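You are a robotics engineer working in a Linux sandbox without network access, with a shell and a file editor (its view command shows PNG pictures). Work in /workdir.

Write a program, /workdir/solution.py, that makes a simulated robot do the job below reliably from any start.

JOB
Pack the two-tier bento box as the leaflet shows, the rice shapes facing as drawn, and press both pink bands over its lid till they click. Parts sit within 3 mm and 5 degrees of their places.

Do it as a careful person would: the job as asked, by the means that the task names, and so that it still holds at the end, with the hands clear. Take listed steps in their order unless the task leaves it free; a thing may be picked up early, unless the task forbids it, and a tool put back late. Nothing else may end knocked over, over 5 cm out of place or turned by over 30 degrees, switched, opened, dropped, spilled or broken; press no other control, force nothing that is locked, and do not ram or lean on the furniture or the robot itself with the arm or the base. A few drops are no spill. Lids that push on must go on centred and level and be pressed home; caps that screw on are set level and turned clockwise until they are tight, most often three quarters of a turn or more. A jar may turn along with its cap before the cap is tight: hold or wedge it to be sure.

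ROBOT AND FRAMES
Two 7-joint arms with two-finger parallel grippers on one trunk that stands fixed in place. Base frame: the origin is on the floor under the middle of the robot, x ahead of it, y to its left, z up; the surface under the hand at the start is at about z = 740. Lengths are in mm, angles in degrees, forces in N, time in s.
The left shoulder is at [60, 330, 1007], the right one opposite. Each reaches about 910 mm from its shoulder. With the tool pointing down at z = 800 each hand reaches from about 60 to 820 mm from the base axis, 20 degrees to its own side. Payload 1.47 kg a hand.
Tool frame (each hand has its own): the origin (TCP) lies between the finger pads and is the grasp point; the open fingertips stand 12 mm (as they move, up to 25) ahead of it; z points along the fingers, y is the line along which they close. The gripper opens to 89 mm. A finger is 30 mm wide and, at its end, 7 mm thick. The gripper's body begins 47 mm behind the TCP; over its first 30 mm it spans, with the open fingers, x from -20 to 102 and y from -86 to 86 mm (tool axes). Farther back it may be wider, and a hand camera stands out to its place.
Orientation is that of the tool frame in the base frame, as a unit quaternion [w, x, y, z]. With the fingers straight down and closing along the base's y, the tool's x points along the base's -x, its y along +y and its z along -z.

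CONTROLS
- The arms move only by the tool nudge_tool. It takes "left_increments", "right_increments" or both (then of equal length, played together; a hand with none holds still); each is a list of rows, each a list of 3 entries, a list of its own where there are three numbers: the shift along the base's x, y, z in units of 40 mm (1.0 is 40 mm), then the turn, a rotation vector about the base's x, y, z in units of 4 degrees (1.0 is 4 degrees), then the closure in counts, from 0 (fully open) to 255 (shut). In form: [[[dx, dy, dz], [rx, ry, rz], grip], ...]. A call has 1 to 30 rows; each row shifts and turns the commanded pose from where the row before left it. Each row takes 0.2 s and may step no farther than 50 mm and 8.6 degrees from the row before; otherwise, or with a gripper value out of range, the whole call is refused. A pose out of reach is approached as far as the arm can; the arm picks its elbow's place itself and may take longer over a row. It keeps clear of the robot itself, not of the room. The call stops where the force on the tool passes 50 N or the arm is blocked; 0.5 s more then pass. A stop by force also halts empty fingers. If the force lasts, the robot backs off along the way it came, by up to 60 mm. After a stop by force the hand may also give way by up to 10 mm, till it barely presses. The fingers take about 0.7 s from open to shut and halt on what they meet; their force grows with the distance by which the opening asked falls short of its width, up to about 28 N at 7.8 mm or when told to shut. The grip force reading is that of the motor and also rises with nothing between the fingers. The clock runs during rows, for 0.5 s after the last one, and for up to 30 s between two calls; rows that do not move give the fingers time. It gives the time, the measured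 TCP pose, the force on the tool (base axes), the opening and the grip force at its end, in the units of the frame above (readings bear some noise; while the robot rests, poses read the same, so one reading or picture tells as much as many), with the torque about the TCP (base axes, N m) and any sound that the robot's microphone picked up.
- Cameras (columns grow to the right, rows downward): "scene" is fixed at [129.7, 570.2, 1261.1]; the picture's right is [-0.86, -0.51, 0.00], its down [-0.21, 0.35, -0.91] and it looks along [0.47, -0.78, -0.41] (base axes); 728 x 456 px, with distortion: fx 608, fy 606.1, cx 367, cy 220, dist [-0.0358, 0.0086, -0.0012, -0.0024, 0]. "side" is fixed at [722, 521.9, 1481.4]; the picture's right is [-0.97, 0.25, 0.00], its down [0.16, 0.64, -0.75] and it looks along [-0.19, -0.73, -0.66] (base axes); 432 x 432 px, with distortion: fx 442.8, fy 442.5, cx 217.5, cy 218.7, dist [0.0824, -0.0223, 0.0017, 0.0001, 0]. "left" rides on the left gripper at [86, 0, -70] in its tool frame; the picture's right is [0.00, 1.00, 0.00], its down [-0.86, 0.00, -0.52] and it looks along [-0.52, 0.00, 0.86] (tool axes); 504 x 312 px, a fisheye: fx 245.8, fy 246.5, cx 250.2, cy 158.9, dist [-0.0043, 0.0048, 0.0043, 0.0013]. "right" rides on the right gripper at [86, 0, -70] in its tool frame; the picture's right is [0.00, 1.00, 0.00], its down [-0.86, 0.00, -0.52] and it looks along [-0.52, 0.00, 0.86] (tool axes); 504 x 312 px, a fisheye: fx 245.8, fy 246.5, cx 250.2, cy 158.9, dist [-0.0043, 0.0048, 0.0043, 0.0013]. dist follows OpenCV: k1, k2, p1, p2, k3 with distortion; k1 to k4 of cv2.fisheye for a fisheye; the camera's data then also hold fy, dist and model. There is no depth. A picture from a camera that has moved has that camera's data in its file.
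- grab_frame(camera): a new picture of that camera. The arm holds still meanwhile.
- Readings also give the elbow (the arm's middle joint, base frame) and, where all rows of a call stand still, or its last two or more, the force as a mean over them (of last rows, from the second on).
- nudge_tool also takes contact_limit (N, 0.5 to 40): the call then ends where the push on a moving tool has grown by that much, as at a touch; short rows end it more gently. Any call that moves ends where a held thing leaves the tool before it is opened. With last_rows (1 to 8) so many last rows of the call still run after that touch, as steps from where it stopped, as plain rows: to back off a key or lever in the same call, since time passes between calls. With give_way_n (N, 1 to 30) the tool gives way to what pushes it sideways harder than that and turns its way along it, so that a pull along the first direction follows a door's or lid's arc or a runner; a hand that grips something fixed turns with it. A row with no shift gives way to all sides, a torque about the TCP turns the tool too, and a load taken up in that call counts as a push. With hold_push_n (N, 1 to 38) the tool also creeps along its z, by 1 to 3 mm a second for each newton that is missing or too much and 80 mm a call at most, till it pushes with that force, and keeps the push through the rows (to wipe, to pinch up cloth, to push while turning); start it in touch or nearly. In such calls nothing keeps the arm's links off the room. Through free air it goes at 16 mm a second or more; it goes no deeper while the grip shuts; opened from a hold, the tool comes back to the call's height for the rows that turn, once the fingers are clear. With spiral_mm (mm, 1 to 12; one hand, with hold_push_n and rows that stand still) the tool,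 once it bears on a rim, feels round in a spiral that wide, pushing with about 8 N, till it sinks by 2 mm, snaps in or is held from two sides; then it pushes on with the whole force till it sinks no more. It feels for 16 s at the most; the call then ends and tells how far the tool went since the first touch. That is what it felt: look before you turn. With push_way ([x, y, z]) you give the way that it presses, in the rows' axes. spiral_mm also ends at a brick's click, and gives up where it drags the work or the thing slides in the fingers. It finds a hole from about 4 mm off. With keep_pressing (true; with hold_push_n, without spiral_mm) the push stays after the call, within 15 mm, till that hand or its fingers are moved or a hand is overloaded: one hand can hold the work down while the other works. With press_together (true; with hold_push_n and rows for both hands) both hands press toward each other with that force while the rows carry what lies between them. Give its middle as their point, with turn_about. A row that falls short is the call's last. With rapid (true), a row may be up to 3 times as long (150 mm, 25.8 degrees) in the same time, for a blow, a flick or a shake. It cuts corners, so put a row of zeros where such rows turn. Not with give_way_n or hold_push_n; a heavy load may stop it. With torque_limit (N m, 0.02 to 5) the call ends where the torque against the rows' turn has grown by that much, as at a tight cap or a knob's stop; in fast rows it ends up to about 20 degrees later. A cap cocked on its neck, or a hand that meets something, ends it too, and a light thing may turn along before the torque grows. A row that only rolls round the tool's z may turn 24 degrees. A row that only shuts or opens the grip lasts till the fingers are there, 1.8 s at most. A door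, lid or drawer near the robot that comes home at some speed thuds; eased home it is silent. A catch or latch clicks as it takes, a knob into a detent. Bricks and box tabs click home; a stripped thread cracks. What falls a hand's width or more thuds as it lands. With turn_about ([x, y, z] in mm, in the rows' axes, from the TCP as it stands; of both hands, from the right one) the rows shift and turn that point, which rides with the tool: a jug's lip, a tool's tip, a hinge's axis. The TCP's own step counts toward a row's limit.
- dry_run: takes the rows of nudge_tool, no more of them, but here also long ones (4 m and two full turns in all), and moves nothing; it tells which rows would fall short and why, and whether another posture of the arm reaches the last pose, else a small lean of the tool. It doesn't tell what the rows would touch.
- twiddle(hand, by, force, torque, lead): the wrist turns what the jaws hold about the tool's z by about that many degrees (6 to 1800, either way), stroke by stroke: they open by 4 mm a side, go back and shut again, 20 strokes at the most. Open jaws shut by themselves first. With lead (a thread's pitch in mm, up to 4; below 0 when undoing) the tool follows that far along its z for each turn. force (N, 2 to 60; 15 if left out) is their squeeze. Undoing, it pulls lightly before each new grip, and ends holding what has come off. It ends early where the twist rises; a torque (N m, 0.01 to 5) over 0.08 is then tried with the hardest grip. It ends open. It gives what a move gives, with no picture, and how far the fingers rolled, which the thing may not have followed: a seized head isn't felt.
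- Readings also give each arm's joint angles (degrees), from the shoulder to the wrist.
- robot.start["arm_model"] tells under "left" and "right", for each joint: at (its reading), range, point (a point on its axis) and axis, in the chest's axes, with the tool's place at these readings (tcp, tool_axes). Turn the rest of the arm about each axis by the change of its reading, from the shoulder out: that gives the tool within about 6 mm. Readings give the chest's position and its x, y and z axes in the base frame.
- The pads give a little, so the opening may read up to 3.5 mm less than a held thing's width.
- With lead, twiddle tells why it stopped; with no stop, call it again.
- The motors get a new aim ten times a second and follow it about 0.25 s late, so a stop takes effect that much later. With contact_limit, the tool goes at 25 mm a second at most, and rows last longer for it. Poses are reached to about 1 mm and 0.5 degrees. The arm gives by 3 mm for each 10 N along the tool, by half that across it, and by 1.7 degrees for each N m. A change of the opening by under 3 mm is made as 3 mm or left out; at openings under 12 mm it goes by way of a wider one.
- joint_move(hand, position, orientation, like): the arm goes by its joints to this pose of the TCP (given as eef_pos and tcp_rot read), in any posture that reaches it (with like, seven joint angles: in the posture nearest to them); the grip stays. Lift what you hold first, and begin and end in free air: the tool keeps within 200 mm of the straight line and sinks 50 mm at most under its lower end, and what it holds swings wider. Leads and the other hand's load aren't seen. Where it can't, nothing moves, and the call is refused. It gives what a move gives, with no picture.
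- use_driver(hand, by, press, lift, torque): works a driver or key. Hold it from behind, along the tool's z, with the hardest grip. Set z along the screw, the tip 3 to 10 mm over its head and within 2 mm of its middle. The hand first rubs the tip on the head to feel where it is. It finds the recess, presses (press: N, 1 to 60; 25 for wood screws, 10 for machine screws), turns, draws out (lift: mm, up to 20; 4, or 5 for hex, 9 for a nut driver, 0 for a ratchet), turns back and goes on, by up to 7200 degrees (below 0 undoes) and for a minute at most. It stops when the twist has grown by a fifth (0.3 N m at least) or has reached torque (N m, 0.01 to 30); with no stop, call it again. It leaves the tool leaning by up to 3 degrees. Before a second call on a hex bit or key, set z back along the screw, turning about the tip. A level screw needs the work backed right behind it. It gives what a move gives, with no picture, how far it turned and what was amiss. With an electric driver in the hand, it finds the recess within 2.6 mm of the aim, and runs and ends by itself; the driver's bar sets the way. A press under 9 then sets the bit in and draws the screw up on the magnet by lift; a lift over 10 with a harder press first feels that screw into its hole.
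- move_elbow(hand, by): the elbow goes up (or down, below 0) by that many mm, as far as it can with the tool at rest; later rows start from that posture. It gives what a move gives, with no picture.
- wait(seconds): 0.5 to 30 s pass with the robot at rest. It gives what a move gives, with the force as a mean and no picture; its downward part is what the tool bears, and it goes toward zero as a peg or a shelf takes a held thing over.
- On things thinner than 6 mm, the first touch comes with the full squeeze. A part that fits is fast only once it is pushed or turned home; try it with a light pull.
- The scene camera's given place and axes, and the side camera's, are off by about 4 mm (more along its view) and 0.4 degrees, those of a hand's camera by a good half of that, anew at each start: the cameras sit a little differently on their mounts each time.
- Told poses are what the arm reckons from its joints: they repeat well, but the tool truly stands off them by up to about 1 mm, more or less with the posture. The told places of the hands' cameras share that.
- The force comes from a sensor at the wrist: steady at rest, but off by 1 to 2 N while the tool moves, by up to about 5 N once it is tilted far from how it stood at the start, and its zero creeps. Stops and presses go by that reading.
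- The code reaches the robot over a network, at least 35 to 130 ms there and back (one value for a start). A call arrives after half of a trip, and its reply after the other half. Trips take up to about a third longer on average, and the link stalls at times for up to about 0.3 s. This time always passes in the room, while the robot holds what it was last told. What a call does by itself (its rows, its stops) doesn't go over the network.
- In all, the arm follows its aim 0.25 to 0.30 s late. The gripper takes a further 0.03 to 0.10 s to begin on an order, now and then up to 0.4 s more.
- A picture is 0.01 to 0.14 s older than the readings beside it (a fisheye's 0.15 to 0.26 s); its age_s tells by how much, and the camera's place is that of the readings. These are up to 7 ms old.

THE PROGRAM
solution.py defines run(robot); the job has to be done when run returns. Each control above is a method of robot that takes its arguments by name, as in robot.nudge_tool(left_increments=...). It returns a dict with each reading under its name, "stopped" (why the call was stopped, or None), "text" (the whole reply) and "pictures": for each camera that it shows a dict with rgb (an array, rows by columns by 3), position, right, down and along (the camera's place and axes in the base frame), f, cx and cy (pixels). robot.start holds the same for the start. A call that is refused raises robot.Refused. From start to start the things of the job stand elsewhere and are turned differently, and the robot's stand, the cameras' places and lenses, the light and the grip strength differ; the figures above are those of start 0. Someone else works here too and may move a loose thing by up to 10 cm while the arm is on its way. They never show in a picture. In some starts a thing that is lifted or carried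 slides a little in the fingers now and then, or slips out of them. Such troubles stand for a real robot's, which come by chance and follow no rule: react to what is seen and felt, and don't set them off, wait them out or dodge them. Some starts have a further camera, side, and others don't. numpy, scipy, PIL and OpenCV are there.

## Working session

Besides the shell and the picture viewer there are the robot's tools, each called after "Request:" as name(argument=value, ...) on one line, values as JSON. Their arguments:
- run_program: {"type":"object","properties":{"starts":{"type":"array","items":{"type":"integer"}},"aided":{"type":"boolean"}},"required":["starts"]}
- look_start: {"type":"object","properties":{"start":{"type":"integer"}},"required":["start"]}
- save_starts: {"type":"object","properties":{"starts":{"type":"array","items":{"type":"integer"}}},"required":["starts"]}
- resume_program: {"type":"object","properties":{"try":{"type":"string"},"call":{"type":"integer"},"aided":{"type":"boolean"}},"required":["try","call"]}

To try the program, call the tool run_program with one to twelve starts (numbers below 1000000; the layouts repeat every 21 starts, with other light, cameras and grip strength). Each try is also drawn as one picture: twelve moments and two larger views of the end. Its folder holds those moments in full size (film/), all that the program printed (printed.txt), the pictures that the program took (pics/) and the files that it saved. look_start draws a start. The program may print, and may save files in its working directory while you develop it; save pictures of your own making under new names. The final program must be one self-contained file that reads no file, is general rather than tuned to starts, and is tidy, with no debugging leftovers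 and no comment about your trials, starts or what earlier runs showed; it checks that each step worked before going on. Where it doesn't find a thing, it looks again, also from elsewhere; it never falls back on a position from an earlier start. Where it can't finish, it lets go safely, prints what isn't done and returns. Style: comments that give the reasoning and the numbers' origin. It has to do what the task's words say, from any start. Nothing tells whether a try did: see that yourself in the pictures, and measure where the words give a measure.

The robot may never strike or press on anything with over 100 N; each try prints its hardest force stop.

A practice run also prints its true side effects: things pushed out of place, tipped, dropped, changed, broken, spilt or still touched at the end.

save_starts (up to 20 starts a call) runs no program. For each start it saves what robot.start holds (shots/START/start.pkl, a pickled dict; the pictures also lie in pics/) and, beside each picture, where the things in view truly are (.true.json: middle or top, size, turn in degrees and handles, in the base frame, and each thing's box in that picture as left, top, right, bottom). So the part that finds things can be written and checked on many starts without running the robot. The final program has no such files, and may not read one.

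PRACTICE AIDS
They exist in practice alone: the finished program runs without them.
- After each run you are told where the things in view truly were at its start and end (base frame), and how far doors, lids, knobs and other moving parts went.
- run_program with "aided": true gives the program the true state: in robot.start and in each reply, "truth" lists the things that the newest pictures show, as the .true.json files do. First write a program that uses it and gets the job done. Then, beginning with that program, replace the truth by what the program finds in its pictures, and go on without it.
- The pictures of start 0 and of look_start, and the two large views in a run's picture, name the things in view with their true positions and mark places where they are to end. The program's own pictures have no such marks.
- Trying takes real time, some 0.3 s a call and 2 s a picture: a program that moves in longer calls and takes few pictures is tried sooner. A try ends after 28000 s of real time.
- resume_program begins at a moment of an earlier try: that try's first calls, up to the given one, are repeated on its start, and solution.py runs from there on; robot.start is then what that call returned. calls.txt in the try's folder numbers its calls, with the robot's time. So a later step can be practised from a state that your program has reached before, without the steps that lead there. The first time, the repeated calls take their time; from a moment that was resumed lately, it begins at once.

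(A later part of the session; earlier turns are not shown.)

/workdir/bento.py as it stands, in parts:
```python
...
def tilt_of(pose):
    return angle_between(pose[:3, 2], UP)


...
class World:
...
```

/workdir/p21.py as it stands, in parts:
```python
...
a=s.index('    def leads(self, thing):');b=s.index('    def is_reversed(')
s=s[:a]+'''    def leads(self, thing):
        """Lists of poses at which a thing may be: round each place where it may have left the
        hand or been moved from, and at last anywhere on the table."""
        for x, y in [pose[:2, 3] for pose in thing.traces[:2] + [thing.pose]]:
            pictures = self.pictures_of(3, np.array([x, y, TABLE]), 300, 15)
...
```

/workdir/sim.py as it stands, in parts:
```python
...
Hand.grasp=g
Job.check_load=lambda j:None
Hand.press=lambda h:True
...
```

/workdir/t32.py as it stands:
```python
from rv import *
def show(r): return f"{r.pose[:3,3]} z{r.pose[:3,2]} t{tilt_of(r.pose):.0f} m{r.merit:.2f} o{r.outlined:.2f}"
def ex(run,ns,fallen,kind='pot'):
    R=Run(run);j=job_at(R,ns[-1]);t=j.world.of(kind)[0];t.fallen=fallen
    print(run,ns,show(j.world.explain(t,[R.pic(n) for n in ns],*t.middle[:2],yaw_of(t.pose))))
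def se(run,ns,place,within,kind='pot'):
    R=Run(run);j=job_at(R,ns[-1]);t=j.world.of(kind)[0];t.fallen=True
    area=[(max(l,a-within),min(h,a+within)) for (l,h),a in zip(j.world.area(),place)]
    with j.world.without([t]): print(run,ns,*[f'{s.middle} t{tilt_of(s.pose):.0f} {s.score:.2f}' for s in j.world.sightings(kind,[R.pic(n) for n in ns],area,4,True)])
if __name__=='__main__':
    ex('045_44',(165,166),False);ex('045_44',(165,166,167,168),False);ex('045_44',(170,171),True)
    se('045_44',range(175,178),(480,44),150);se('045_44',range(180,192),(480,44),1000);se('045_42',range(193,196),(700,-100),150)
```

```bash
cd /workdir && sed -n 1,330p src/g_job.py
```

```text
# -------------------------------------------------------------------------------------- the job

# Pictures are aimed 10 degrees above the optical axis, where the fingers hide nothing.
SIGHT = turn(y=-21)[:3, 2]
# Points all over the part of the table that the hands reach.
SURVEY = {'left': [(430, 40), (520, 170), (740, 120), (650, -20)],
          'right': [(400, -420), (400, -180), (500, -330), (620, -200), (820, -230), (720, -330), (830, -440),
                    (620, -440)]}
# Both arms reach here from all sides, and the kit stands farther out.
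WORKPLACE = (350, -40)
# A fit with less merit than this is not believed.
SURE = .16
# Parts may be 3 mm and 5 degrees off; measuring them takes up to 0.8 mm and 1.3 degrees of that.
ALLOWED, WANTED = np.array([3, 5]), np.array([2.2, 3.7])


class Job:
    def __init__(self, robot):
        self.world = World()
        self.hands = [Hand(side, robot, self.world) for side in ('left', 'right')]
        self.hands[0].other, self.hands[1].other = self.hands[::-1]
        self.hand = self.hands[1]
        # The box and all that is in it or on it.
        self.stack = []
        # The part that each step has packed.
        self.done = {}
        self.errors = {}
        # The carry that was begun last.
        self.plan = Carry(self.hand, None, Jaws(OPEN, 0, 0, 0))

    # ------------------------------------------------------------------------------- looking

    def use(self, hand):
        """One hand works while the other rests."""
        hand.other.park()
        self.hand = hand

    def hand_costs(self):
        return [(hand, float(hand is not self.hand)) for hand in self.hands]

    def face(self, point, reach, slant=0, earlier=(), hands=None):
        """Brings a camera to see a point from some distance and slant, and from another side
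        than the earlier pictures did; if from straight above, then turned another way."""
        for reach in reach + np.array([0, 35, 80, 150]):
            options, found = [], []
            for (hand, cost), yaw, lean in itertools.product(hands or self.hand_costs(), range(0, 360, 30),
                                                             (-30, -10, 5, 21, 50)):
                tool = turn(z=yaw) @ turn(y=lean) @ DOWN
                sight = tool[:3, :3] @ SIGHT
                cost += abs(angle_between(sight, -UP) - slant) / 12 + 4 * hidden(
                    point[None], point - reach * sight, self.world.between(point))[0]
                for picture in earlier:
                    apart = (sight, point - picture.eye) if slant else (tool[:3, 1], picture.tool[:3, 1])
                    cost += max((50 if slant else 90) - angle_between(*apart), 0) / 8
                options.append((cost, hand, shift(*point - reach * sight) @ tool @ shift(*-MOUNT[:3, 3])))
            for cost, hand, tool in sorted(options, key=lambda option: option[0]):
                if found and cost > min(option[0] for option in found):
                    break
                posture = hand.gap(tool) >= MARGIN and hand.posture(tool)
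                if posture:
                    found.append((cost + posture[1], hand, tool))
            for _, hand, tool in sorted(found, key=lambda option: option[0])[:3]:
                self.use(hand)
                if hand.route(tool):
                    return hand.travel(tool)
        raise Setback('no camera gets there')

    def picture_of(self, *view):
        self.face(*view)
        return self.hand.look()

    def pictures_of(self, count, point, reach, slant=0, earlier=(), hands=None):
        """The earlier pictures and so many new ones."""
        pictures = list(earlier)
        for _ in range(count):
            pictures.append(self.picture_of(point, reach, slant, pictures, hands))
        return pictures

    def survey(self):
        """Finds the room's bounds and every part of the kit."""
        world, right, pictures = self.world, self.hands[1], []
        world.reset()
        right.go(shift(y=max(-300 - right.tool[1, 3], 0)) @ right.aim)
        right.settle()
        for hand in self.hands:
            frames = []
            for x, y in SURVEY[hand.side]:
                self.face(np.array([x, y, TABLE]), 300, 15, hands=[(hand, 0)])
                frames.append(hand.frame())
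            hand.mount, hand.white = find_mount(frames), find_white(frames)
            pictures += [Picture(frame, hand.mount, hand.white) for frame in frames]
        world.find_wall(pictures)
        world.find_leaflets(pictures)
        for kinds in KIT:
            found = world.search(kinds, pictures)
            if len(found) < len(kinds):
                pictures += self.sweep()
                found = world.search(kinds, pictures)
            if len(found) < len(kinds) and kinds != ['tray']:
                raise Setback(f'a part is missing ({" or ".join(set(kinds))})')
            world.things += found
            world.mark_left()
        world.add_rack(pictures)
        world.find_left(pictures)
        world.floor = TABLE

    def sweep(self):
        """New pictures of the whole table, from elsewhere."""
        return [self.picture_of(np.array([x + 30, y, TABLE]), 270, 30) for aims in SURVEY.values() for x, y in aims]

    def leads(self, thing):
        """Lists of poses at which a thing may be: round each place where it may have left the
        hand or been moved from, and at last anywhere on the table."""
        for x, y in [pose[:2, 3] for pose in thing.traces[:2] + [thing.pose]]:
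            pictures = self.pictures_of(3, np.array([x, y, TABLE]), 300, 15)
            yield self.world.search_again(thing, pictures, (x, y), 150)
        yield self.world.search_again(thing, self.sweep(), thing.pose[:2, 3], 1000)

    def examine(self, thing, pose):
        """The best fit for a thing about a pose, and the close pictures that it was made from."""
        was, thing.pose, near = thing.pose, pose, []
        try:
            # What does not plainly stand is also looked at from lower down.
            for slant in (25, 42):
                near = self.pictures_of(2, thing.middle, 150 + thing.shape.radius, slant, near)
                result = max(self.world.explain(thing, near, *thing.middle[:2], yaw_of(pose)),
                             self.world.refine(thing, pose, near), key=credit)
                if result.merit < .5 * SURE or result.merit > 1.5 * SURE and tilt_of(result.pose) < 50:
                    break
        finally:
            thing.pose = was
        return result, near

    def locate(self, thing):
        """Measures a loose thing from near by. A long part that was moved lengthwise still fits
        about half as well as at the survey, so then the surroundings are searched for a better
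        fit, as they are after a grasp has failed."""
        was, leads, good = thing.pose, self.leads(thing), max(.6 * thing.score, .8 * SURE)
        result, near = (Fit(None), []) if thing.missing else self.examine(thing, was)
        doubt = bool(thing.tried) or result.merit < good and thing.kind not in FOOD
        while doubt or result.merit < .8 * SURE:
            poses, doubt = next(leads, None), False
            if poses is None:
                raise Setback(f'the {thing.kind} is not to be seen')
            for pose in poses:
                result, near = max((result, near), self.examine(thing, pose), key=lambda found: found[0].merit)
                if result.merit > good:
                    break
        thing.steady = bool(thing.pictures) and distance(was, result.pose) < 3
        thing.pose, thing.pictures, thing.missing, thing.traces = result.pose, near, False, []
        thing.fallen |= tilt_of(thing.pose) > 50
        if thing.fallen and thing.kind in SLICES and self.is_reversed(thing, was):
            thing.pose = thing.pose @ thing.shape.upside_down
        self.world.mark_left()

    def is_reversed(self, thing, was):
        """Whether what was fitted as a slice's top is its foot. One that lies is taken to point as
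        it was laid. A top has a dot or a spiral, which gives rings of over 2, while a plain foot
        gives about 1. A heart's foot only shows two thirds of the top's roughness, so it is compared
        with the other heart, through the same camera."""
        if tilt_of(thing.pose) > 50:
            return thing.pose[:3, 2] @ was[:3, 2] < 0

        def rate(measure, which, count):
            top, hands = which.pose @ shift(z=which.shape.height), list(zip(self.hands, (20, 0)))
            return np.mean([measure(picture, top) for picture in self.pictures_of(count, top[:3, 3], 115, hands=hands)])

        if thing.kind != 'heart':
            return rate(rings, thing, 1) < 1.5
        twin, = (other for other in self.world.of('heart') if other is not thing)
        return rate(roughness, thing, 3) < .8 * rate(roughness, twin, 3)

    def measure_stack(self, holder, picture):
        """Fits the holder in a picture, and all that is packed goes with it. Returns whether it
        was where it had been. Moved on by just one compartment, it would still fit in part."""
        result, *rivals = (fit(holder, holder.pose @ shift(x), [picture], self.world.things, STANDING, WIDE, picture)
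                           for x in (0, -56.6, 56.6))
        found = result.merit > .7 * SURE and result.all_round and all(r.support < result.support for r in rivals)
        motion = (result.pose if found else self.find_stack(holder)) @ inverse(holder.pose)
        for thing in self.stack:
            thing.pose = motion @ thing.pose
        return found

    def find_stack(self, holder):
        """Looks down from higher up, keeping whatever the hand holds as it hangs."""
        hand, pictures = self.hand, []
        x, y = holder.pose[:2, 3]
        upright = turn(*rotation_between(np.eye(4), hand.tool))
        for aside in ((0, 0), (0, 90), (0, -90), (80, 0)):
            tool = shift(x + aside[0], y + aside[1], holder.skin[2][2] + 190) @ upright
            if hand.route(tool):
                hand.travel(tool)
                pictures.append(hand.look())
        loose = [thing for thing in self.world.things if thing not in self.stack and thing is not hand.load]
        grid = cells((x - 210, x + 210), (y - 210, y + 210))
        red = section(grid, holder.pose[2, 3] + holder.shape.section, pictures, lambda p: p.share('red'), loose)
        # Whoever moved the box is taken not to have turned it round.
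        starts = [shift(x, y, holder.pose[2, 3]) @ turn(z=wrap(yaw - yaw_of(holder.pose), 180) + yaw_of(holder.pose))
                  for _, x, y, yaw in spots(holder.shape, grid, *red, 3)]
        best = max((fit(holder, start, pictures, loose, STANDING, (12, 9, 6, 4, 2, 2)) for start in starts),
                   key=lambda result: result.merit, default=Fit(None))
        if best.merit < .5 * SURE:
            raise Setback('the box is not to be seen')
        return best.pose

    # ------------------------------------------------------------------------------ carrying

    def loose(self):
        return [thing for thing in self.world.of(*GRASPS) if thing not in self.stack]

    def take(self, plan):
        hand, thing, jaws, world = plan.hand, plan.thing, plan.jaws, self.world
        thing.tried.append(plan)
        self.use(hand)
        hand.set_jaws(jaws.wide)
        tool = thing.pose @ inverse(plan.held)
        hand.travel(backed_off(tool, HOVER), then=tool)
        picture = hand.look()
        freedom = FREE if 5 < tilt_of(thing.pose) < 50 else NEARLY_STANDING
        result = fit(thing, thing.pose, thing.pictures + [picture], world.things, freedom, anchor=picture)
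        here = fit(thing, result.pose, [picture], world.things, STANDING, (3, 2), picture)
        seen = max(here.edges, here.merit) > .14 and (here.all_round or thing.kind not in ('box', 'tier', 'lid'))
        if not (seen and distance(here.pose, thing.pose) < 9 or thing.steady):
            raise Setback(f'the {thing.kind} has moved')
        thing.pose, thing.pictures, self.plan, plan.origin = result.pose, [], plan, result.pose
        tool = thing.pose @ inverse(plan.held)
        hand.go(backed_off(tool, 25))
        if 0 < jaws.wide - jaws.width < 3:
            # With so little to spare, one finger comes down first, 3 mm outside, and pushes the
            # thing on by 2 mm. All the play is then left for the other finger.
            first_tip, pushed = carry(tool, np.array([0, jaws.wide / 2, 12])), shift(*-3 * tool[:2, 1])
            rocked = shift(z=.5) @ about(first_tip, turn(*5 * np.cross(UP, tool[:3, 1]))) @ tool
            hand.go(inverse(pushed) @ shift(z=10) @ rocked)
            hand.move(inverse(pushed) @ rocked, 3, contact_limit=4)
            hand.move(pushed @ rocked, 2, contact_limit=6)
            thing.pose, tool = pushed @ thing.pose, pushed @ tool
        # In a tight place the fingers may brush something on the last millimetres.
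        hand.move(tool, 5, contact_limit=5)
        if distance(hand.tool, tool) > 2.5:
            raise Setback(f'something is in the way at the {thing.kind}')
        hand.grasp(thing, jaws, plan.held)
        hand.go(shift(z=10) @ hand.aim, 5)
        hand.go(shift(z=HOVER - 10) @ hand.aim)
        if hand.gap(hand.tool) < 3:
            self.recover()
        thing.tried = []

    def check_load(self):
        """A part that slips out over its place is taken to have fallen into it, until it is inspected.
        A slice is not, since it may have turned over."""
        thing, step = self.hand.load, self.plan.step
        if thing and self.hand.lost_load():
            self.hand.load, thing.fallen, thing.unseated = None, True, thing.kind in FEEL
            thing.traces = [thing.traces[0] if len(thing.traces) > 1 else thing.pose]
            if step and thing.kind not in SLICES and np.linalg.norm((thing.traces[0] - self.place_of(step))[:2, 3]) < 15:
                self.note_packed(step, thing)
            else:
                thing.pose, thing.missing = self.world.set_down(thing, thing.traces[0])[-1], True
            self.hand.open(self.plan.jaws.loose)
            raise Setback(f'the {thing.kind} has slipped out')

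    def let_go(self):
        hand = self.hand
        hand.release(self.plan.jaws.loose)
        # A finger that held a band by a leg has the bar over it.
        if self.plan.thing.kind == 'band' and tilt_of(hand.aim @ DOWN) > 30:
            hand.go(hand.aim @ shift(z=-30), 5)
        hand.go(backed_off(hand.aim, 15), 5)
        hand.go(backed_off(hand.aim, HOVER - 15))

    def stands(self, thing, near, yaws=range(0, 360, 45)):
        """Poses for letting a thing go on clear parts of the table, with their costs. Food rights
        itself from a tilt of 15 degrees, which spares the hand that much of a steep lean. One grasp
        turns a thing by a quarter at most, and by less in a tight or far place, so it may have to be
        laid down on the way, at a cost of 100 for each quarter turn that is left."""
        tilts = [(np.eye(4), 0)]
        if tilt_of(thing.pose) > 50:
            tilts += [(side, 100) for side in thing.shape.sides]
        if thing.kind in FOOD:
            tilts += [(turn(x=15) @ tilt, cost + 2 + cost / 50) for tilt, cost in tilts]
            tilts += [(turn(*lean), 2) for lean in ((0, 15), (0, -15), (-15, 0))]
        if tilt_of(thing.pose) > 130:
            tilts.append((OVER, 200))
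        places = self.world.clear_places(thing, near, turn(z=yaws[0]))
        level = TABLE + (1 if thing.kind in FOOD else -.5)
        return [(shift(x, y, level - carry(tilt, thing.shape.corners)[:, 2].min()) @ turn(z=yaw) @ tilt, cost + more)
                for tilt, more in tilts for x, y, cost in places for yaw in yaws]

    def put_down(self, goal):
        hand, thing = self.hand, self.hand.load
        self.plan.offers += 1
        hand.travel(shift(z=30) @ goal @ inverse(hand.held), then=goal @ inverse(hand.held))
        self.check_load()
        hand.move(goal @ inverse(hand.held), 4, contact_limit=4)
        self.let_go()
        thing.pose = self.world.at_rest(thing, thing.pose)

    def resume_carry(self):
        """After a setback, what was being set aside goes on to its place. What has twice failed to
        get anywhere may have shifted in the jaws, so it is put back and taken otherwise."""
        plan = self.plan
        if self.hand.load and plan.offers >= 2:
            plan.thing.tried = [plan]
            self.put_down(plan.origin)
        elif self.hand.load and plan.step is None:
            self.put_down(plan.goal)

    def set_aside(self, thing, goals, packed=()):
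        """Carries a thing to one of its stands, if possible to one from which the next grasp gets it
        on: nearer to upright, or to one of the packed poses. Returns whether there was a way."""
        plans = []
        while goals and len(plans) < 6 and (plan := plan_carry(self.hand_costs(), thing, goals, False)):
            goal, cost = goals[plan.choice]
            there, lies = Thing(thing.kind, self.world.at_rest(thing, goal)), tilt_of(goal) > 50
            onward = [other for other in goals if other[1] < cost - 50] if lies else packed
            with self.world.without([thing]):
                if not onward or plan_carry(self.hand_costs(), there, onward, not lies):
                    plans.insert(0, plan)
                    break
            # What lies has to point another way; what stands needs another place.
            plans.append(plan)
            goals = [other for other in goals
                     if (angle_between(other[0][:3, 2], goal[:3, 2]) if lies else distance(other[0], goal)) > 30]
        if plans:
            self.take(plans[0])
            self.put_down(plans[0].goal)
        return bool(plans)
```

```bash
cd /workdir && sed -n 330,620p src/g_job.py
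```

```text
    def make_room(self, thing, goals, packing):
        """Sets aside the neighbour that is most in the way of taking a thing."""
        near = [other for other in self.loose() if other is not thing and other.kind != 'divider'
                and distance(other.pose, thing.pose) < other.shape.radius + 150]
        with self.world.without(near):
            plan = near and plan_carry(self.hand_costs(), thing, goals, packing)
        if not plan:
            return False
        tool = thing.pose @ inverse(plan.held)
        fixed = [other for other in self.world.things if other not in near]

        def gap(other):
            with self.world.without(fixed + [third for third in near if third is not other]):
                return min(plan.hand.gap(backed_off(tool, by), plan.jaws.wide) for by in (0, 30))

        other = min(near, key=gap)
        self.locate(other)
        return self.set_aside(other, self.stands(other, (other.middle + 120 * unit(other.middle - thing.middle))[:2]))

    def recover(self):
        """Brings the hand back into free air after a setback, with its load if it still has it."""
        hand = self.hand
        hand.call('wait', seconds=.5)
        hand.aim = hand.tool
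        ways_out = itertools.takewhile(hand.is_near, [backed_off(hand.tool, by) for by in range(20, 121, 20)])
        hand.move(max([hand.tool, *ways_out], key=hand.gap), 7)
        self.check_load()

    def persist(self, action, *arguments):
        """Has several goes at something."""
        for attempt in range(10):
            try:
                if attempt:
                    self.recover()
                return action(*arguments)
            except Setback as setback:
                reason = setback
        raise reason

    # ------------------------------------------------------------------------------- packing

    def bring_box(self):
        """Where the box stands at first, only one arm may reach it, and tall parts are near."""
        box, = self.world.of('box')
        self.resume_carry()
        while distance(box.pose, shift(*WORKPLACE, TABLE)) > 30:
            self.locate(box)
            stands = self.stands(box, WORKPLACE, (-90, 90))
            if self.set_aside(box, stands):
                break
            if not self.make_room(box, stands, False):
                raise Setback('no hand can take the box')
        # The leaflet's front is the side that faces the robot.
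        box.pose = box.pose @ turn(z=180 * (yaw_of(box.pose) > 0))
        self.stack = [box]
        self.measure_stack(box, self.picture_of(box.middle, 220))

    def fetch(self, step, holder):
        """Gets a part into a hand in such a way that it can be packed. Where its place allows no
        such grip, food is first stood elsewhere; for other parts room is made."""
        thing = min((thing for thing in self.loose() if thing.kind == step.kind),
                    key=lambda thing: (thing.passed_over, not thing.fallen, distance(thing.pose, holder.pose)))
        goals, aside = [(holder.pose @ pose, 0) for pose in releases(step)], holder.middle[:2] + (60, -200)
        for _ in range(5):
            self.locate(thing)
            upright, off = tilt_of(thing.pose) < 5, inverse(self.place_of(step)) @ thing.pose
            # What has fallen near to its place only has to be slid there.
            if (upright and thing.kind in FOOD and (np.abs(off[:3, 3]) < (15, 20, 3)).all()
                    and abs(wrap(yaw_of(off), thing.shape.repeat or 1)) < WANTED[1] - 1):
                self.note_packed(step, thing)
                thing.pose = thing.pose @ off
                return None
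            direct = thing.kind not in FOOD or (upright and len(thing.tried) < 2)
            if direct and (plan := plan_carry(self.hand_costs(), thing, goals, True)):
                plan.step, plan.release = step, inverse(holder.pose) @ plan.goal
                return self.take(plan)
            if upright and thing.kind not in FOOD and self.make_room(thing, goals, True):
                continue
            stands = self.stands(thing, aside)
            if not (self.set_aside(thing, stands, goals) or self.make_room(thing, stands, False)):
                # Food that fell against a wall of the holder is slid to where the fingers fit.
                x, y, _ = carry(inverse(holder.pose), thing.middle)
                if thing.kind not in FOOD or abs(x) > 83 or abs(y) > 44:
                    break
                own = abs(x - step.place[0]) < 28
                self.drag(thing, holder.pose @ shift(57 * round(x / 57), .5 * own * step.place[1]))
        thing.passed_over += 1
        raise Setback(f'no hand can take the {step.kind}')

    def vantage(self, holder, over):
        """The pose near to one over the holder from which the holder is measured best."""
        hand, best = self.hand, (np.inf, over)
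        load = Thing(hand.load.kind, hand.load.pose)
        for x, y, z in itertools.product((0, -35, -70, 35), (0, -50, 50), (0, 30)):
            tool = shift(*(turn(z=yaw_of(over @ DOWN)) @ DOWN)[:3, :3] @ (x, y, -z)) @ over
            load.pose = tool @ hand.held
            view = View(hand.lens, tool, hand.opening, hand.mount)
            cost = uncertainty(holder, view, self.stack + [load]) + np.linalg.norm((x, y, z)) / 250
            cost += max(FRONT - load.middle[0], 0) / 100
            if cost < best[0] and hand.gap(tool) >= MARGIN and hand.posture(tool):
                best = cost, tool
        return best[1]

    def insert(self, step, holder):
        hand, thing, release, food = self.hand, self.hand.load, self.plan.release, step.kind in FOOD
        rise = max(part.skin[2][2] for part in self.stack) + 18 - (holder.pose @ release)[2, 3]
        for _ in range(3):
            hand.travel(self.vantage(holder, shift(z=rise) @ holder.pose @ release @ inverse(hand.held)))
            if self.measure_stack(holder, hand.look()):
                break
        self.check_load()
        tool = holder.pose @ release @ inverse(hand.held)
        self.plan.offers += 1
        # With a ball the fingers fill the compartment. They pass the rim 8 mm before the divider's
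        # top, so coming in at a slant gives them more room at both.
        aside = holder.pose[:2, 0] * 4 * (step.kind in BALLS)
        hand.go(shift(*aside, rise) @ tool)
        hand.go(shift(*aside, rise - 12) @ tool, 6)
        # Hard parts are pressed lightly onto their seats. Food may touch down a little early.
        stopped = hand.move(shift(z=-3 * (not food)) @ tool, 4, contact_limit=4 if food else 5)
        self.check_load()
        # A part may have slid down by some 6 mm in the jaws, and the tier and the lid stand as much
        # too high if they miss their seat. Which it was is felt later.
        high = hand.tool[2, 3] - tool[2, 3]
        if 'left the tool' in (stopped or '') or high > (9 if food else 14):
            raise Setback(f'the {step.kind} does not go in')
        thing.unseated |= not hand.press() if step.kind == 'band' else high > 2.5 and not food
        self.note_packed(step, thing)
        self.let_go()

    def place_of(self, step):
        return self.world.of(step.holder)[0].pose @ shift(*step.place)

    def note_packed(self, step, thing):
        thing.pose, self.done[step] = self.place_of(step), thing
        self.stack.append(thing)
        if step.kind == 'divider':
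            self.world.of(step.holder)[0].filled_slots.append(step.place)
        if step.kind == 'cup':
            thing.shape = PACKED_CUP

    def unpack(self, step, holder):
        thing = self.done.pop(step)
        self.stack.remove(thing)
        thing.shape = SHAPES[thing.kind]
        if step.kind == 'divider':
            holder.filled_slots.remove(step.place)

    def point_at(self, thing, spot):
        """Brings the shut fingertips over a spot on a thing, and returns their pose on it."""
        tools = [spot @ turn(z=yaw) @ DOWN @ shift(aside, 0, -tip_ahead(0))
                 for aside in (0, -7, 7) for yaw in range(0, 360, 90)]
        tool = min(tools, key=lambda tool: difficulty(self.hand, tool, 0, 0, thing, 1) + distance(tool, tools[0]))
        self.hand.set_jaws(0)
        self.hand.travel(shift(z=HOVER) @ tool, then=tool)
        return tool

    def press_home(self, thing):
        """Feels whether a part is down on its seat. A band is pressed on till it clicks."""
        for point in FEEL[thing.kind]:
            hand, tool = self.hand, self.point_at(thing, thing.pose @ shift(*point))
            hand.move(shift(z=-3) @ tool, 4, contact_limit=4)
            thing.unseated = hand.tool[2, 3] - tool[2, 3] > 3 or thing.kind == 'band' and not hand.press()
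            hand.go(shift(z=HOVER) @ tool)
            if thing.unseated:
                break
        return not thing.unseated

    def inspect(self, step, holder, pictures=()):
        """Measures a packed part and its holder in the same picture, so that the arm's error drops
        out. Returns how far it is from its place in mm and degrees, or None if it is not there.
        Glare may mislead, so a part counts as misplaced only on the median of three pictures."""
        thing, pictures, offs = self.done[step], list(pictures), []
        # The tier and the lid hide what they stand on, and cannot sit aside on it.
        covers = step.kind in ('tier', 'lid')
        for i in range(3):
            if i == len(pictures):
                top = carry(thing.pose, thing.shape.height * UP)
                pictures.append(self.picture_of(top, 125 + thing.shape.radius, 0, pictures))
            picture = pictures[i]
            if self.measure_stack(thing if covers else holder, picture) and covers:
                return np.zeros(2)
            if step.kind in BALLS:
                pose = ball_in_cup(thing, picture)
            else:
                result = fit(thing, thing.pose, [picture], self.stack, STANDING, WIDE, picture)
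                pose = result.pose if result.merit > (1.2 if thing.fallen else .6) * SURE else None
            if pose is not None:
                off = inverse(self.place_of(step)) @ pose
                # A band's legs leave it no play across the box.
                offs.append((*off[:2, 3] * (1, step.kind != 'band'), wrap(yaw_of(off), thing.shape.repeat or 1e-6)))
                x, y, yaw = np.median(offs, 0)
                error = np.array([np.hypot(x, y), abs(yaw)])
                thing.pose, thing.pictures = self.place_of(step) @ shift(x, y) @ turn(z=yaw), pictures
                if (error < WANTED * (1 if len(offs) > 1 else .7)).all():
                    break
        return error if offs else None

    def drag(self, thing, goal):
        """Slides food with the shut fingertips on its top. Food and arm give by 0.8 mm a newton
        together, so 2.5 mm deep is a push of 3 N. Into a cup the fingertips fit with 1.5 mm of play."""
        hand, way = self.hand, (carry(goal, thing.shape.middle) - thing.middle) * (1, 1, 0)
        depth, play = (4.5, 1.5) if thing.kind == 'cup' and tilt_of(thing.pose) < 50 else (2.5, 0)
        tool = self.point_at(thing, shift(*thing.middle[:2], thing.skin[2][2] - depth) @ turn(z=yaw_of(goal)))
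        hand.go(shift(z=8) @ tool)
        hand.move(tool, 2, contact_limit=5)
        hand.move(shift(*way + play * unit(way)) @ hand.aim, 1, contact_limit=5)
        hand.go(shift(z=10) @ hand.aim, 3)
        hand.go(shift(z=HOVER) @ hand.aim)
        hand.set_jaws(OPEN)
        thing.pose, thing.pictures = shift(*way[:2]) @ thing.pose, []

    def pack(self, step):
        """Sees to it that a step's part is in its place, correcting it up to four times."""
        (holder,), slid = self.world.of(step.holder), np.zeros(2)
        for correction in range(5):
            self.resume_carry()
            if step not in self.done and not self.hand.load:
                self.fetch(step, holder)
            if step not in self.done:
                self.insert(step, holder)
            thing, error = self.done[step], self.inspect(step, holder)
            errors = {step: error}
            # A ball takes its cup along when it is slid, so the two are centred together.
            if step in CUP_OF and error is not None:
                cup_error = self.inspect(CUP_OF[step], holder, thing.pictures)
                errors.update({} if cup_error is None else {CUP_OF[step]: cup_error})
            way = np.mean([(self.place_of(part) - self.done[part].pose)[:2, 3] for part in errors], 0)
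            near = error is not None and (correction == 4 or (list(errors.values()) < WANTED).all()
                                          or len(errors) > 1 and np.linalg.norm(way) < .8)
            clicked = step.kind == 'band' and self.plan.hand.clicked
            if clicked or near and (not thing.unseated or self.press_home(thing)):
                self.errors.update(errors)
                return
            if error is None:
                self.unpack(step, holder)
                thing.missing = thing.fallen = True
                break
            if step.kind in FOOD and error[1] < WANTED[1]:
                # A ball that lies on a facet rocks back, unless it is rolled on to the next one.
                rocked = step in CUP_OF and way @ slid > .6 * slid @ slid
                self.drag(thing, shift(*way + 5.5 * rocked * unit(way)) @ thing.pose)
                slid = way
            else:
                self.unpack(step, holder)
                self.fetch(step, holder)
        raise Setback(f'the {step.kind} is not in its place')

    def finish(self):
        """Stands back whatever is still held and takes both hands away."""
        if self.hand.load:
            self.put_down(self.plan.origin)
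        for hand in self.hand, self.hand.other:
            hand.park()


def run(robot):
    job = Job(robot)
    try:
        job.persist(job.survey)
        job.persist(job.bring_box)
        for i, step in enumerate(STEPS):
            # Later parts may have pushed earlier ones, so all are seen to before they are covered.
            if step.kind in ('tier', 'lid'):
                for earlier in STEPS[:i - 1]:
                    if earlier.holder == step.holder and earlier.kind in FOOD and earlier not in CUP_OF.values():
                        job.persist(job.pack, earlier)
            job.persist(job.pack, step)
    except Setback as setback:
        print(f'Giving up: {setback}.')
    try:
        job.persist(job.finish)
    except Setback as setback:
        print(f'The hands are not clear: {setback}.')
    missing = [step.kind for step in STEPS if step not in job.done]
    doubtful = [step.kind for step in job.done if job.errors.get(step) is None or (job.errors[step] > ALLOWED).any()]
    if missing:
        print(f'Not packed: {", ".join(missing)}.')
    if doubtful:
        print(f'Packed, but perhaps not within 3 mm and 5 degrees: {", ".join(doubtful)}.')
```

```bash
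cd /workdir && cat > t34.py <<'E'
from t32 import *
import bento
of=bento.fit
def f(thing,start,*a,**k):
    r=of(thing,start,*a,**k)
    if a[2][2]!=2 : print(start[:3,3],round(tilt_of(start)),len(a[0]),a[2][2],show(r))
    return r
bento.fit=f
oe=World.explain
def e(s,t,p,x,y,yaw):
    print('explain',x,y,yaw);r=oe(s,t,p,x,y,yaw);print('->',show(r));return r
World.explain=e
se('045_44',range(175,178),(480,44),150);se('045_44',range(180,192),(480,44),1000)
E
OMP_NUM_THREADS=1 python t34.py | grep -v "^\[" 
```

```text
explain 480.0 2.0 0.0
-> [476.6  42.8 752.4] z[ 0.1 -1.   0.1] t82 m0.16 o0.32
explain 454.0 34.0 0.0
-> [468.9  35.9 752.4] z[-0.9  0.3  0.1] t82 m0.01 o0.13
explain 452.0 36.0 0.0
-> [467.8  36.  752.4] z[-1.  -0.2  0.1] t82 m0.01 o0.12
explain 452.0 34.0 0.0
-> [481.2  41.6 752.4] z[-1.  -0.2  0.1] t82 m0.03 o0.15
045_44 range(175, 178) [477.6  28.9 754.3] t82 0.16
explain 455.0 28.0 0.0
-> [472.2  41.8 752.4] z[-0.6 -0.8  0.1] t82 m0.02 o0.13
explain 531.0 -22.0 0.0
-> [527.9 -15.  752.3] z[ 0.9 -0.4  0.1] t82 m0.07 o0.18
explain 529.0 -16.0 0.0
-> [528.  -15.2 752.4] z[ 0.9 -0.5  0.1] t82 m0.07 o0.19
explain 529.0 -18.0 0.0
-> [542.3 -13.  748.7] z[-0.5 -0.8  0.2] t79 m0.08 o0.18
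045_44 range(180, 192) [535.  -24.6 751.4] t79 0.08 [540.4 -21.2 754.3] t82 0.07 [540.1 -21.8 754.3] t82 0.07
```

```bash
cd /workdir && sed -i 's/^Job.check_load=lambda j:None/Job.check_load=lambda j:None\nJob.measure_stack=lambda j,h,p:True/' sim.py && (OMP_NUM_THREADS=1 timeout 570 python sim.py > s1.txt 2>&1; cat s1.txt | cut -c1-220 | tail -30)
```

```text
0 1131s real33 box [340. -40.] *BOXR0/0 ROOM *BANDR0/0 ROOM *BANDR0/0 *MEATR15/15 *FISHR45/45 *POTR24/24 []
1 1091s real58 box [320. -40.] *BOXR0/0 *HEARR24/24 *ROLLR34/42 *FISHR19/24 []
2 1131s real52 box [340. -40.] *BOXR0/0 *TRIAR24/24 *MEATR33/33 *FISHR22/0 *POTR29/42 []
3 1060s real36 box [340. -40.] *BOXR0/0 *HEARR31/30 *TOMAR24/24 *ROLLR45/45 []
4 1040s real24 box [340. -40.] *BOXR0/0 *HEARR18/15 *POTR24/24 []
5 1108s real42 box [320. -60.] *BOXR0/0 *HEARR26/45 *TOMAR15/15 *ROLLR15/15 *ROLLR23/30 []
6 1110s real29 box [340. -40.] *BOXR0/0 *HEARL0/0 *MEATR33/33 *TOMAR24/24 *FISHR15/15 []
7 1073s real29 box [320. -40.] *BOXR0/0 *HEARR6/15 *HEARR18/33 *TOMAR15/15 *POTR15/15 []
8 1132s real30 box [300. -40.] *BOXR0/0 *HEARR10/15 *HEARR15/15 *CUPR20/0 *TOMAR15/15 *ROLLR15/15 *POTR15/15 []
10 1034s real22 box [340. -20.] *BOXR0/0 *MEATR15/15 *ROLLR15/15 []
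9 1187s real52 box [300.  22.] *BOXR0/0 *HEARR15/15 *TOMAR15/15 *ROLLR15/15 *POTR33/33 *POTR49/33 []
11 1140s real32 box [320. -48.] *BOXR0/0 *TOMAR24/24 *ROLLR15/15 *ROLLR24/24 *FISHR14/33 *POTR24/24 []
12 1089s real32 box [340. -40.] *BOXR0/0 *CUPR12/33 *ROLLR36/42 *POTR24/24 []
13 1067s real32 box [340. -38.] *BOXR0/0 *MEATR33/33 *TOMAR33/33 *POTR15/15 []
14 1128s real27 box [340. -38.] *BOXR0/0 *HEARR12/15 *CUPR13/15 *MEATR24/24 *TOMAR33/33 *POTR15/15 []
15 1169s real40 box [300. -48.] *BOXR0/0 *HEARR7/15 *HEARR25/30 *MEATR33/33 *TOMAR15/15 *FISHR15/15 *POTR15/15 []
16 1032s real22 box [340. -18.] *BOXR0/0 *HEARR7/15 *HEARR15/15 *MEATR15/15 []
18 1070s real37 box [340. -38.] *BOXR0/0 *TOMAR24/24 *ROLLR45/30 *FISHR15/15 []
17 1084s real46 box [340. -20.] *BOXR0/0 *HEARR33/33 *TOMAR15/15 *ROLLR24/24 *FISHR16/33 []
19 1056s real24 box [300. 102.] *BOXR0/0 *MEATR24/24 *ROLLR15/15 []
20 1127s real32 box [340. -38.] *BOXR0/0 *HEARR0/0 *HEARR13/33 *FISHR18/0 *POTR24/24 []
```

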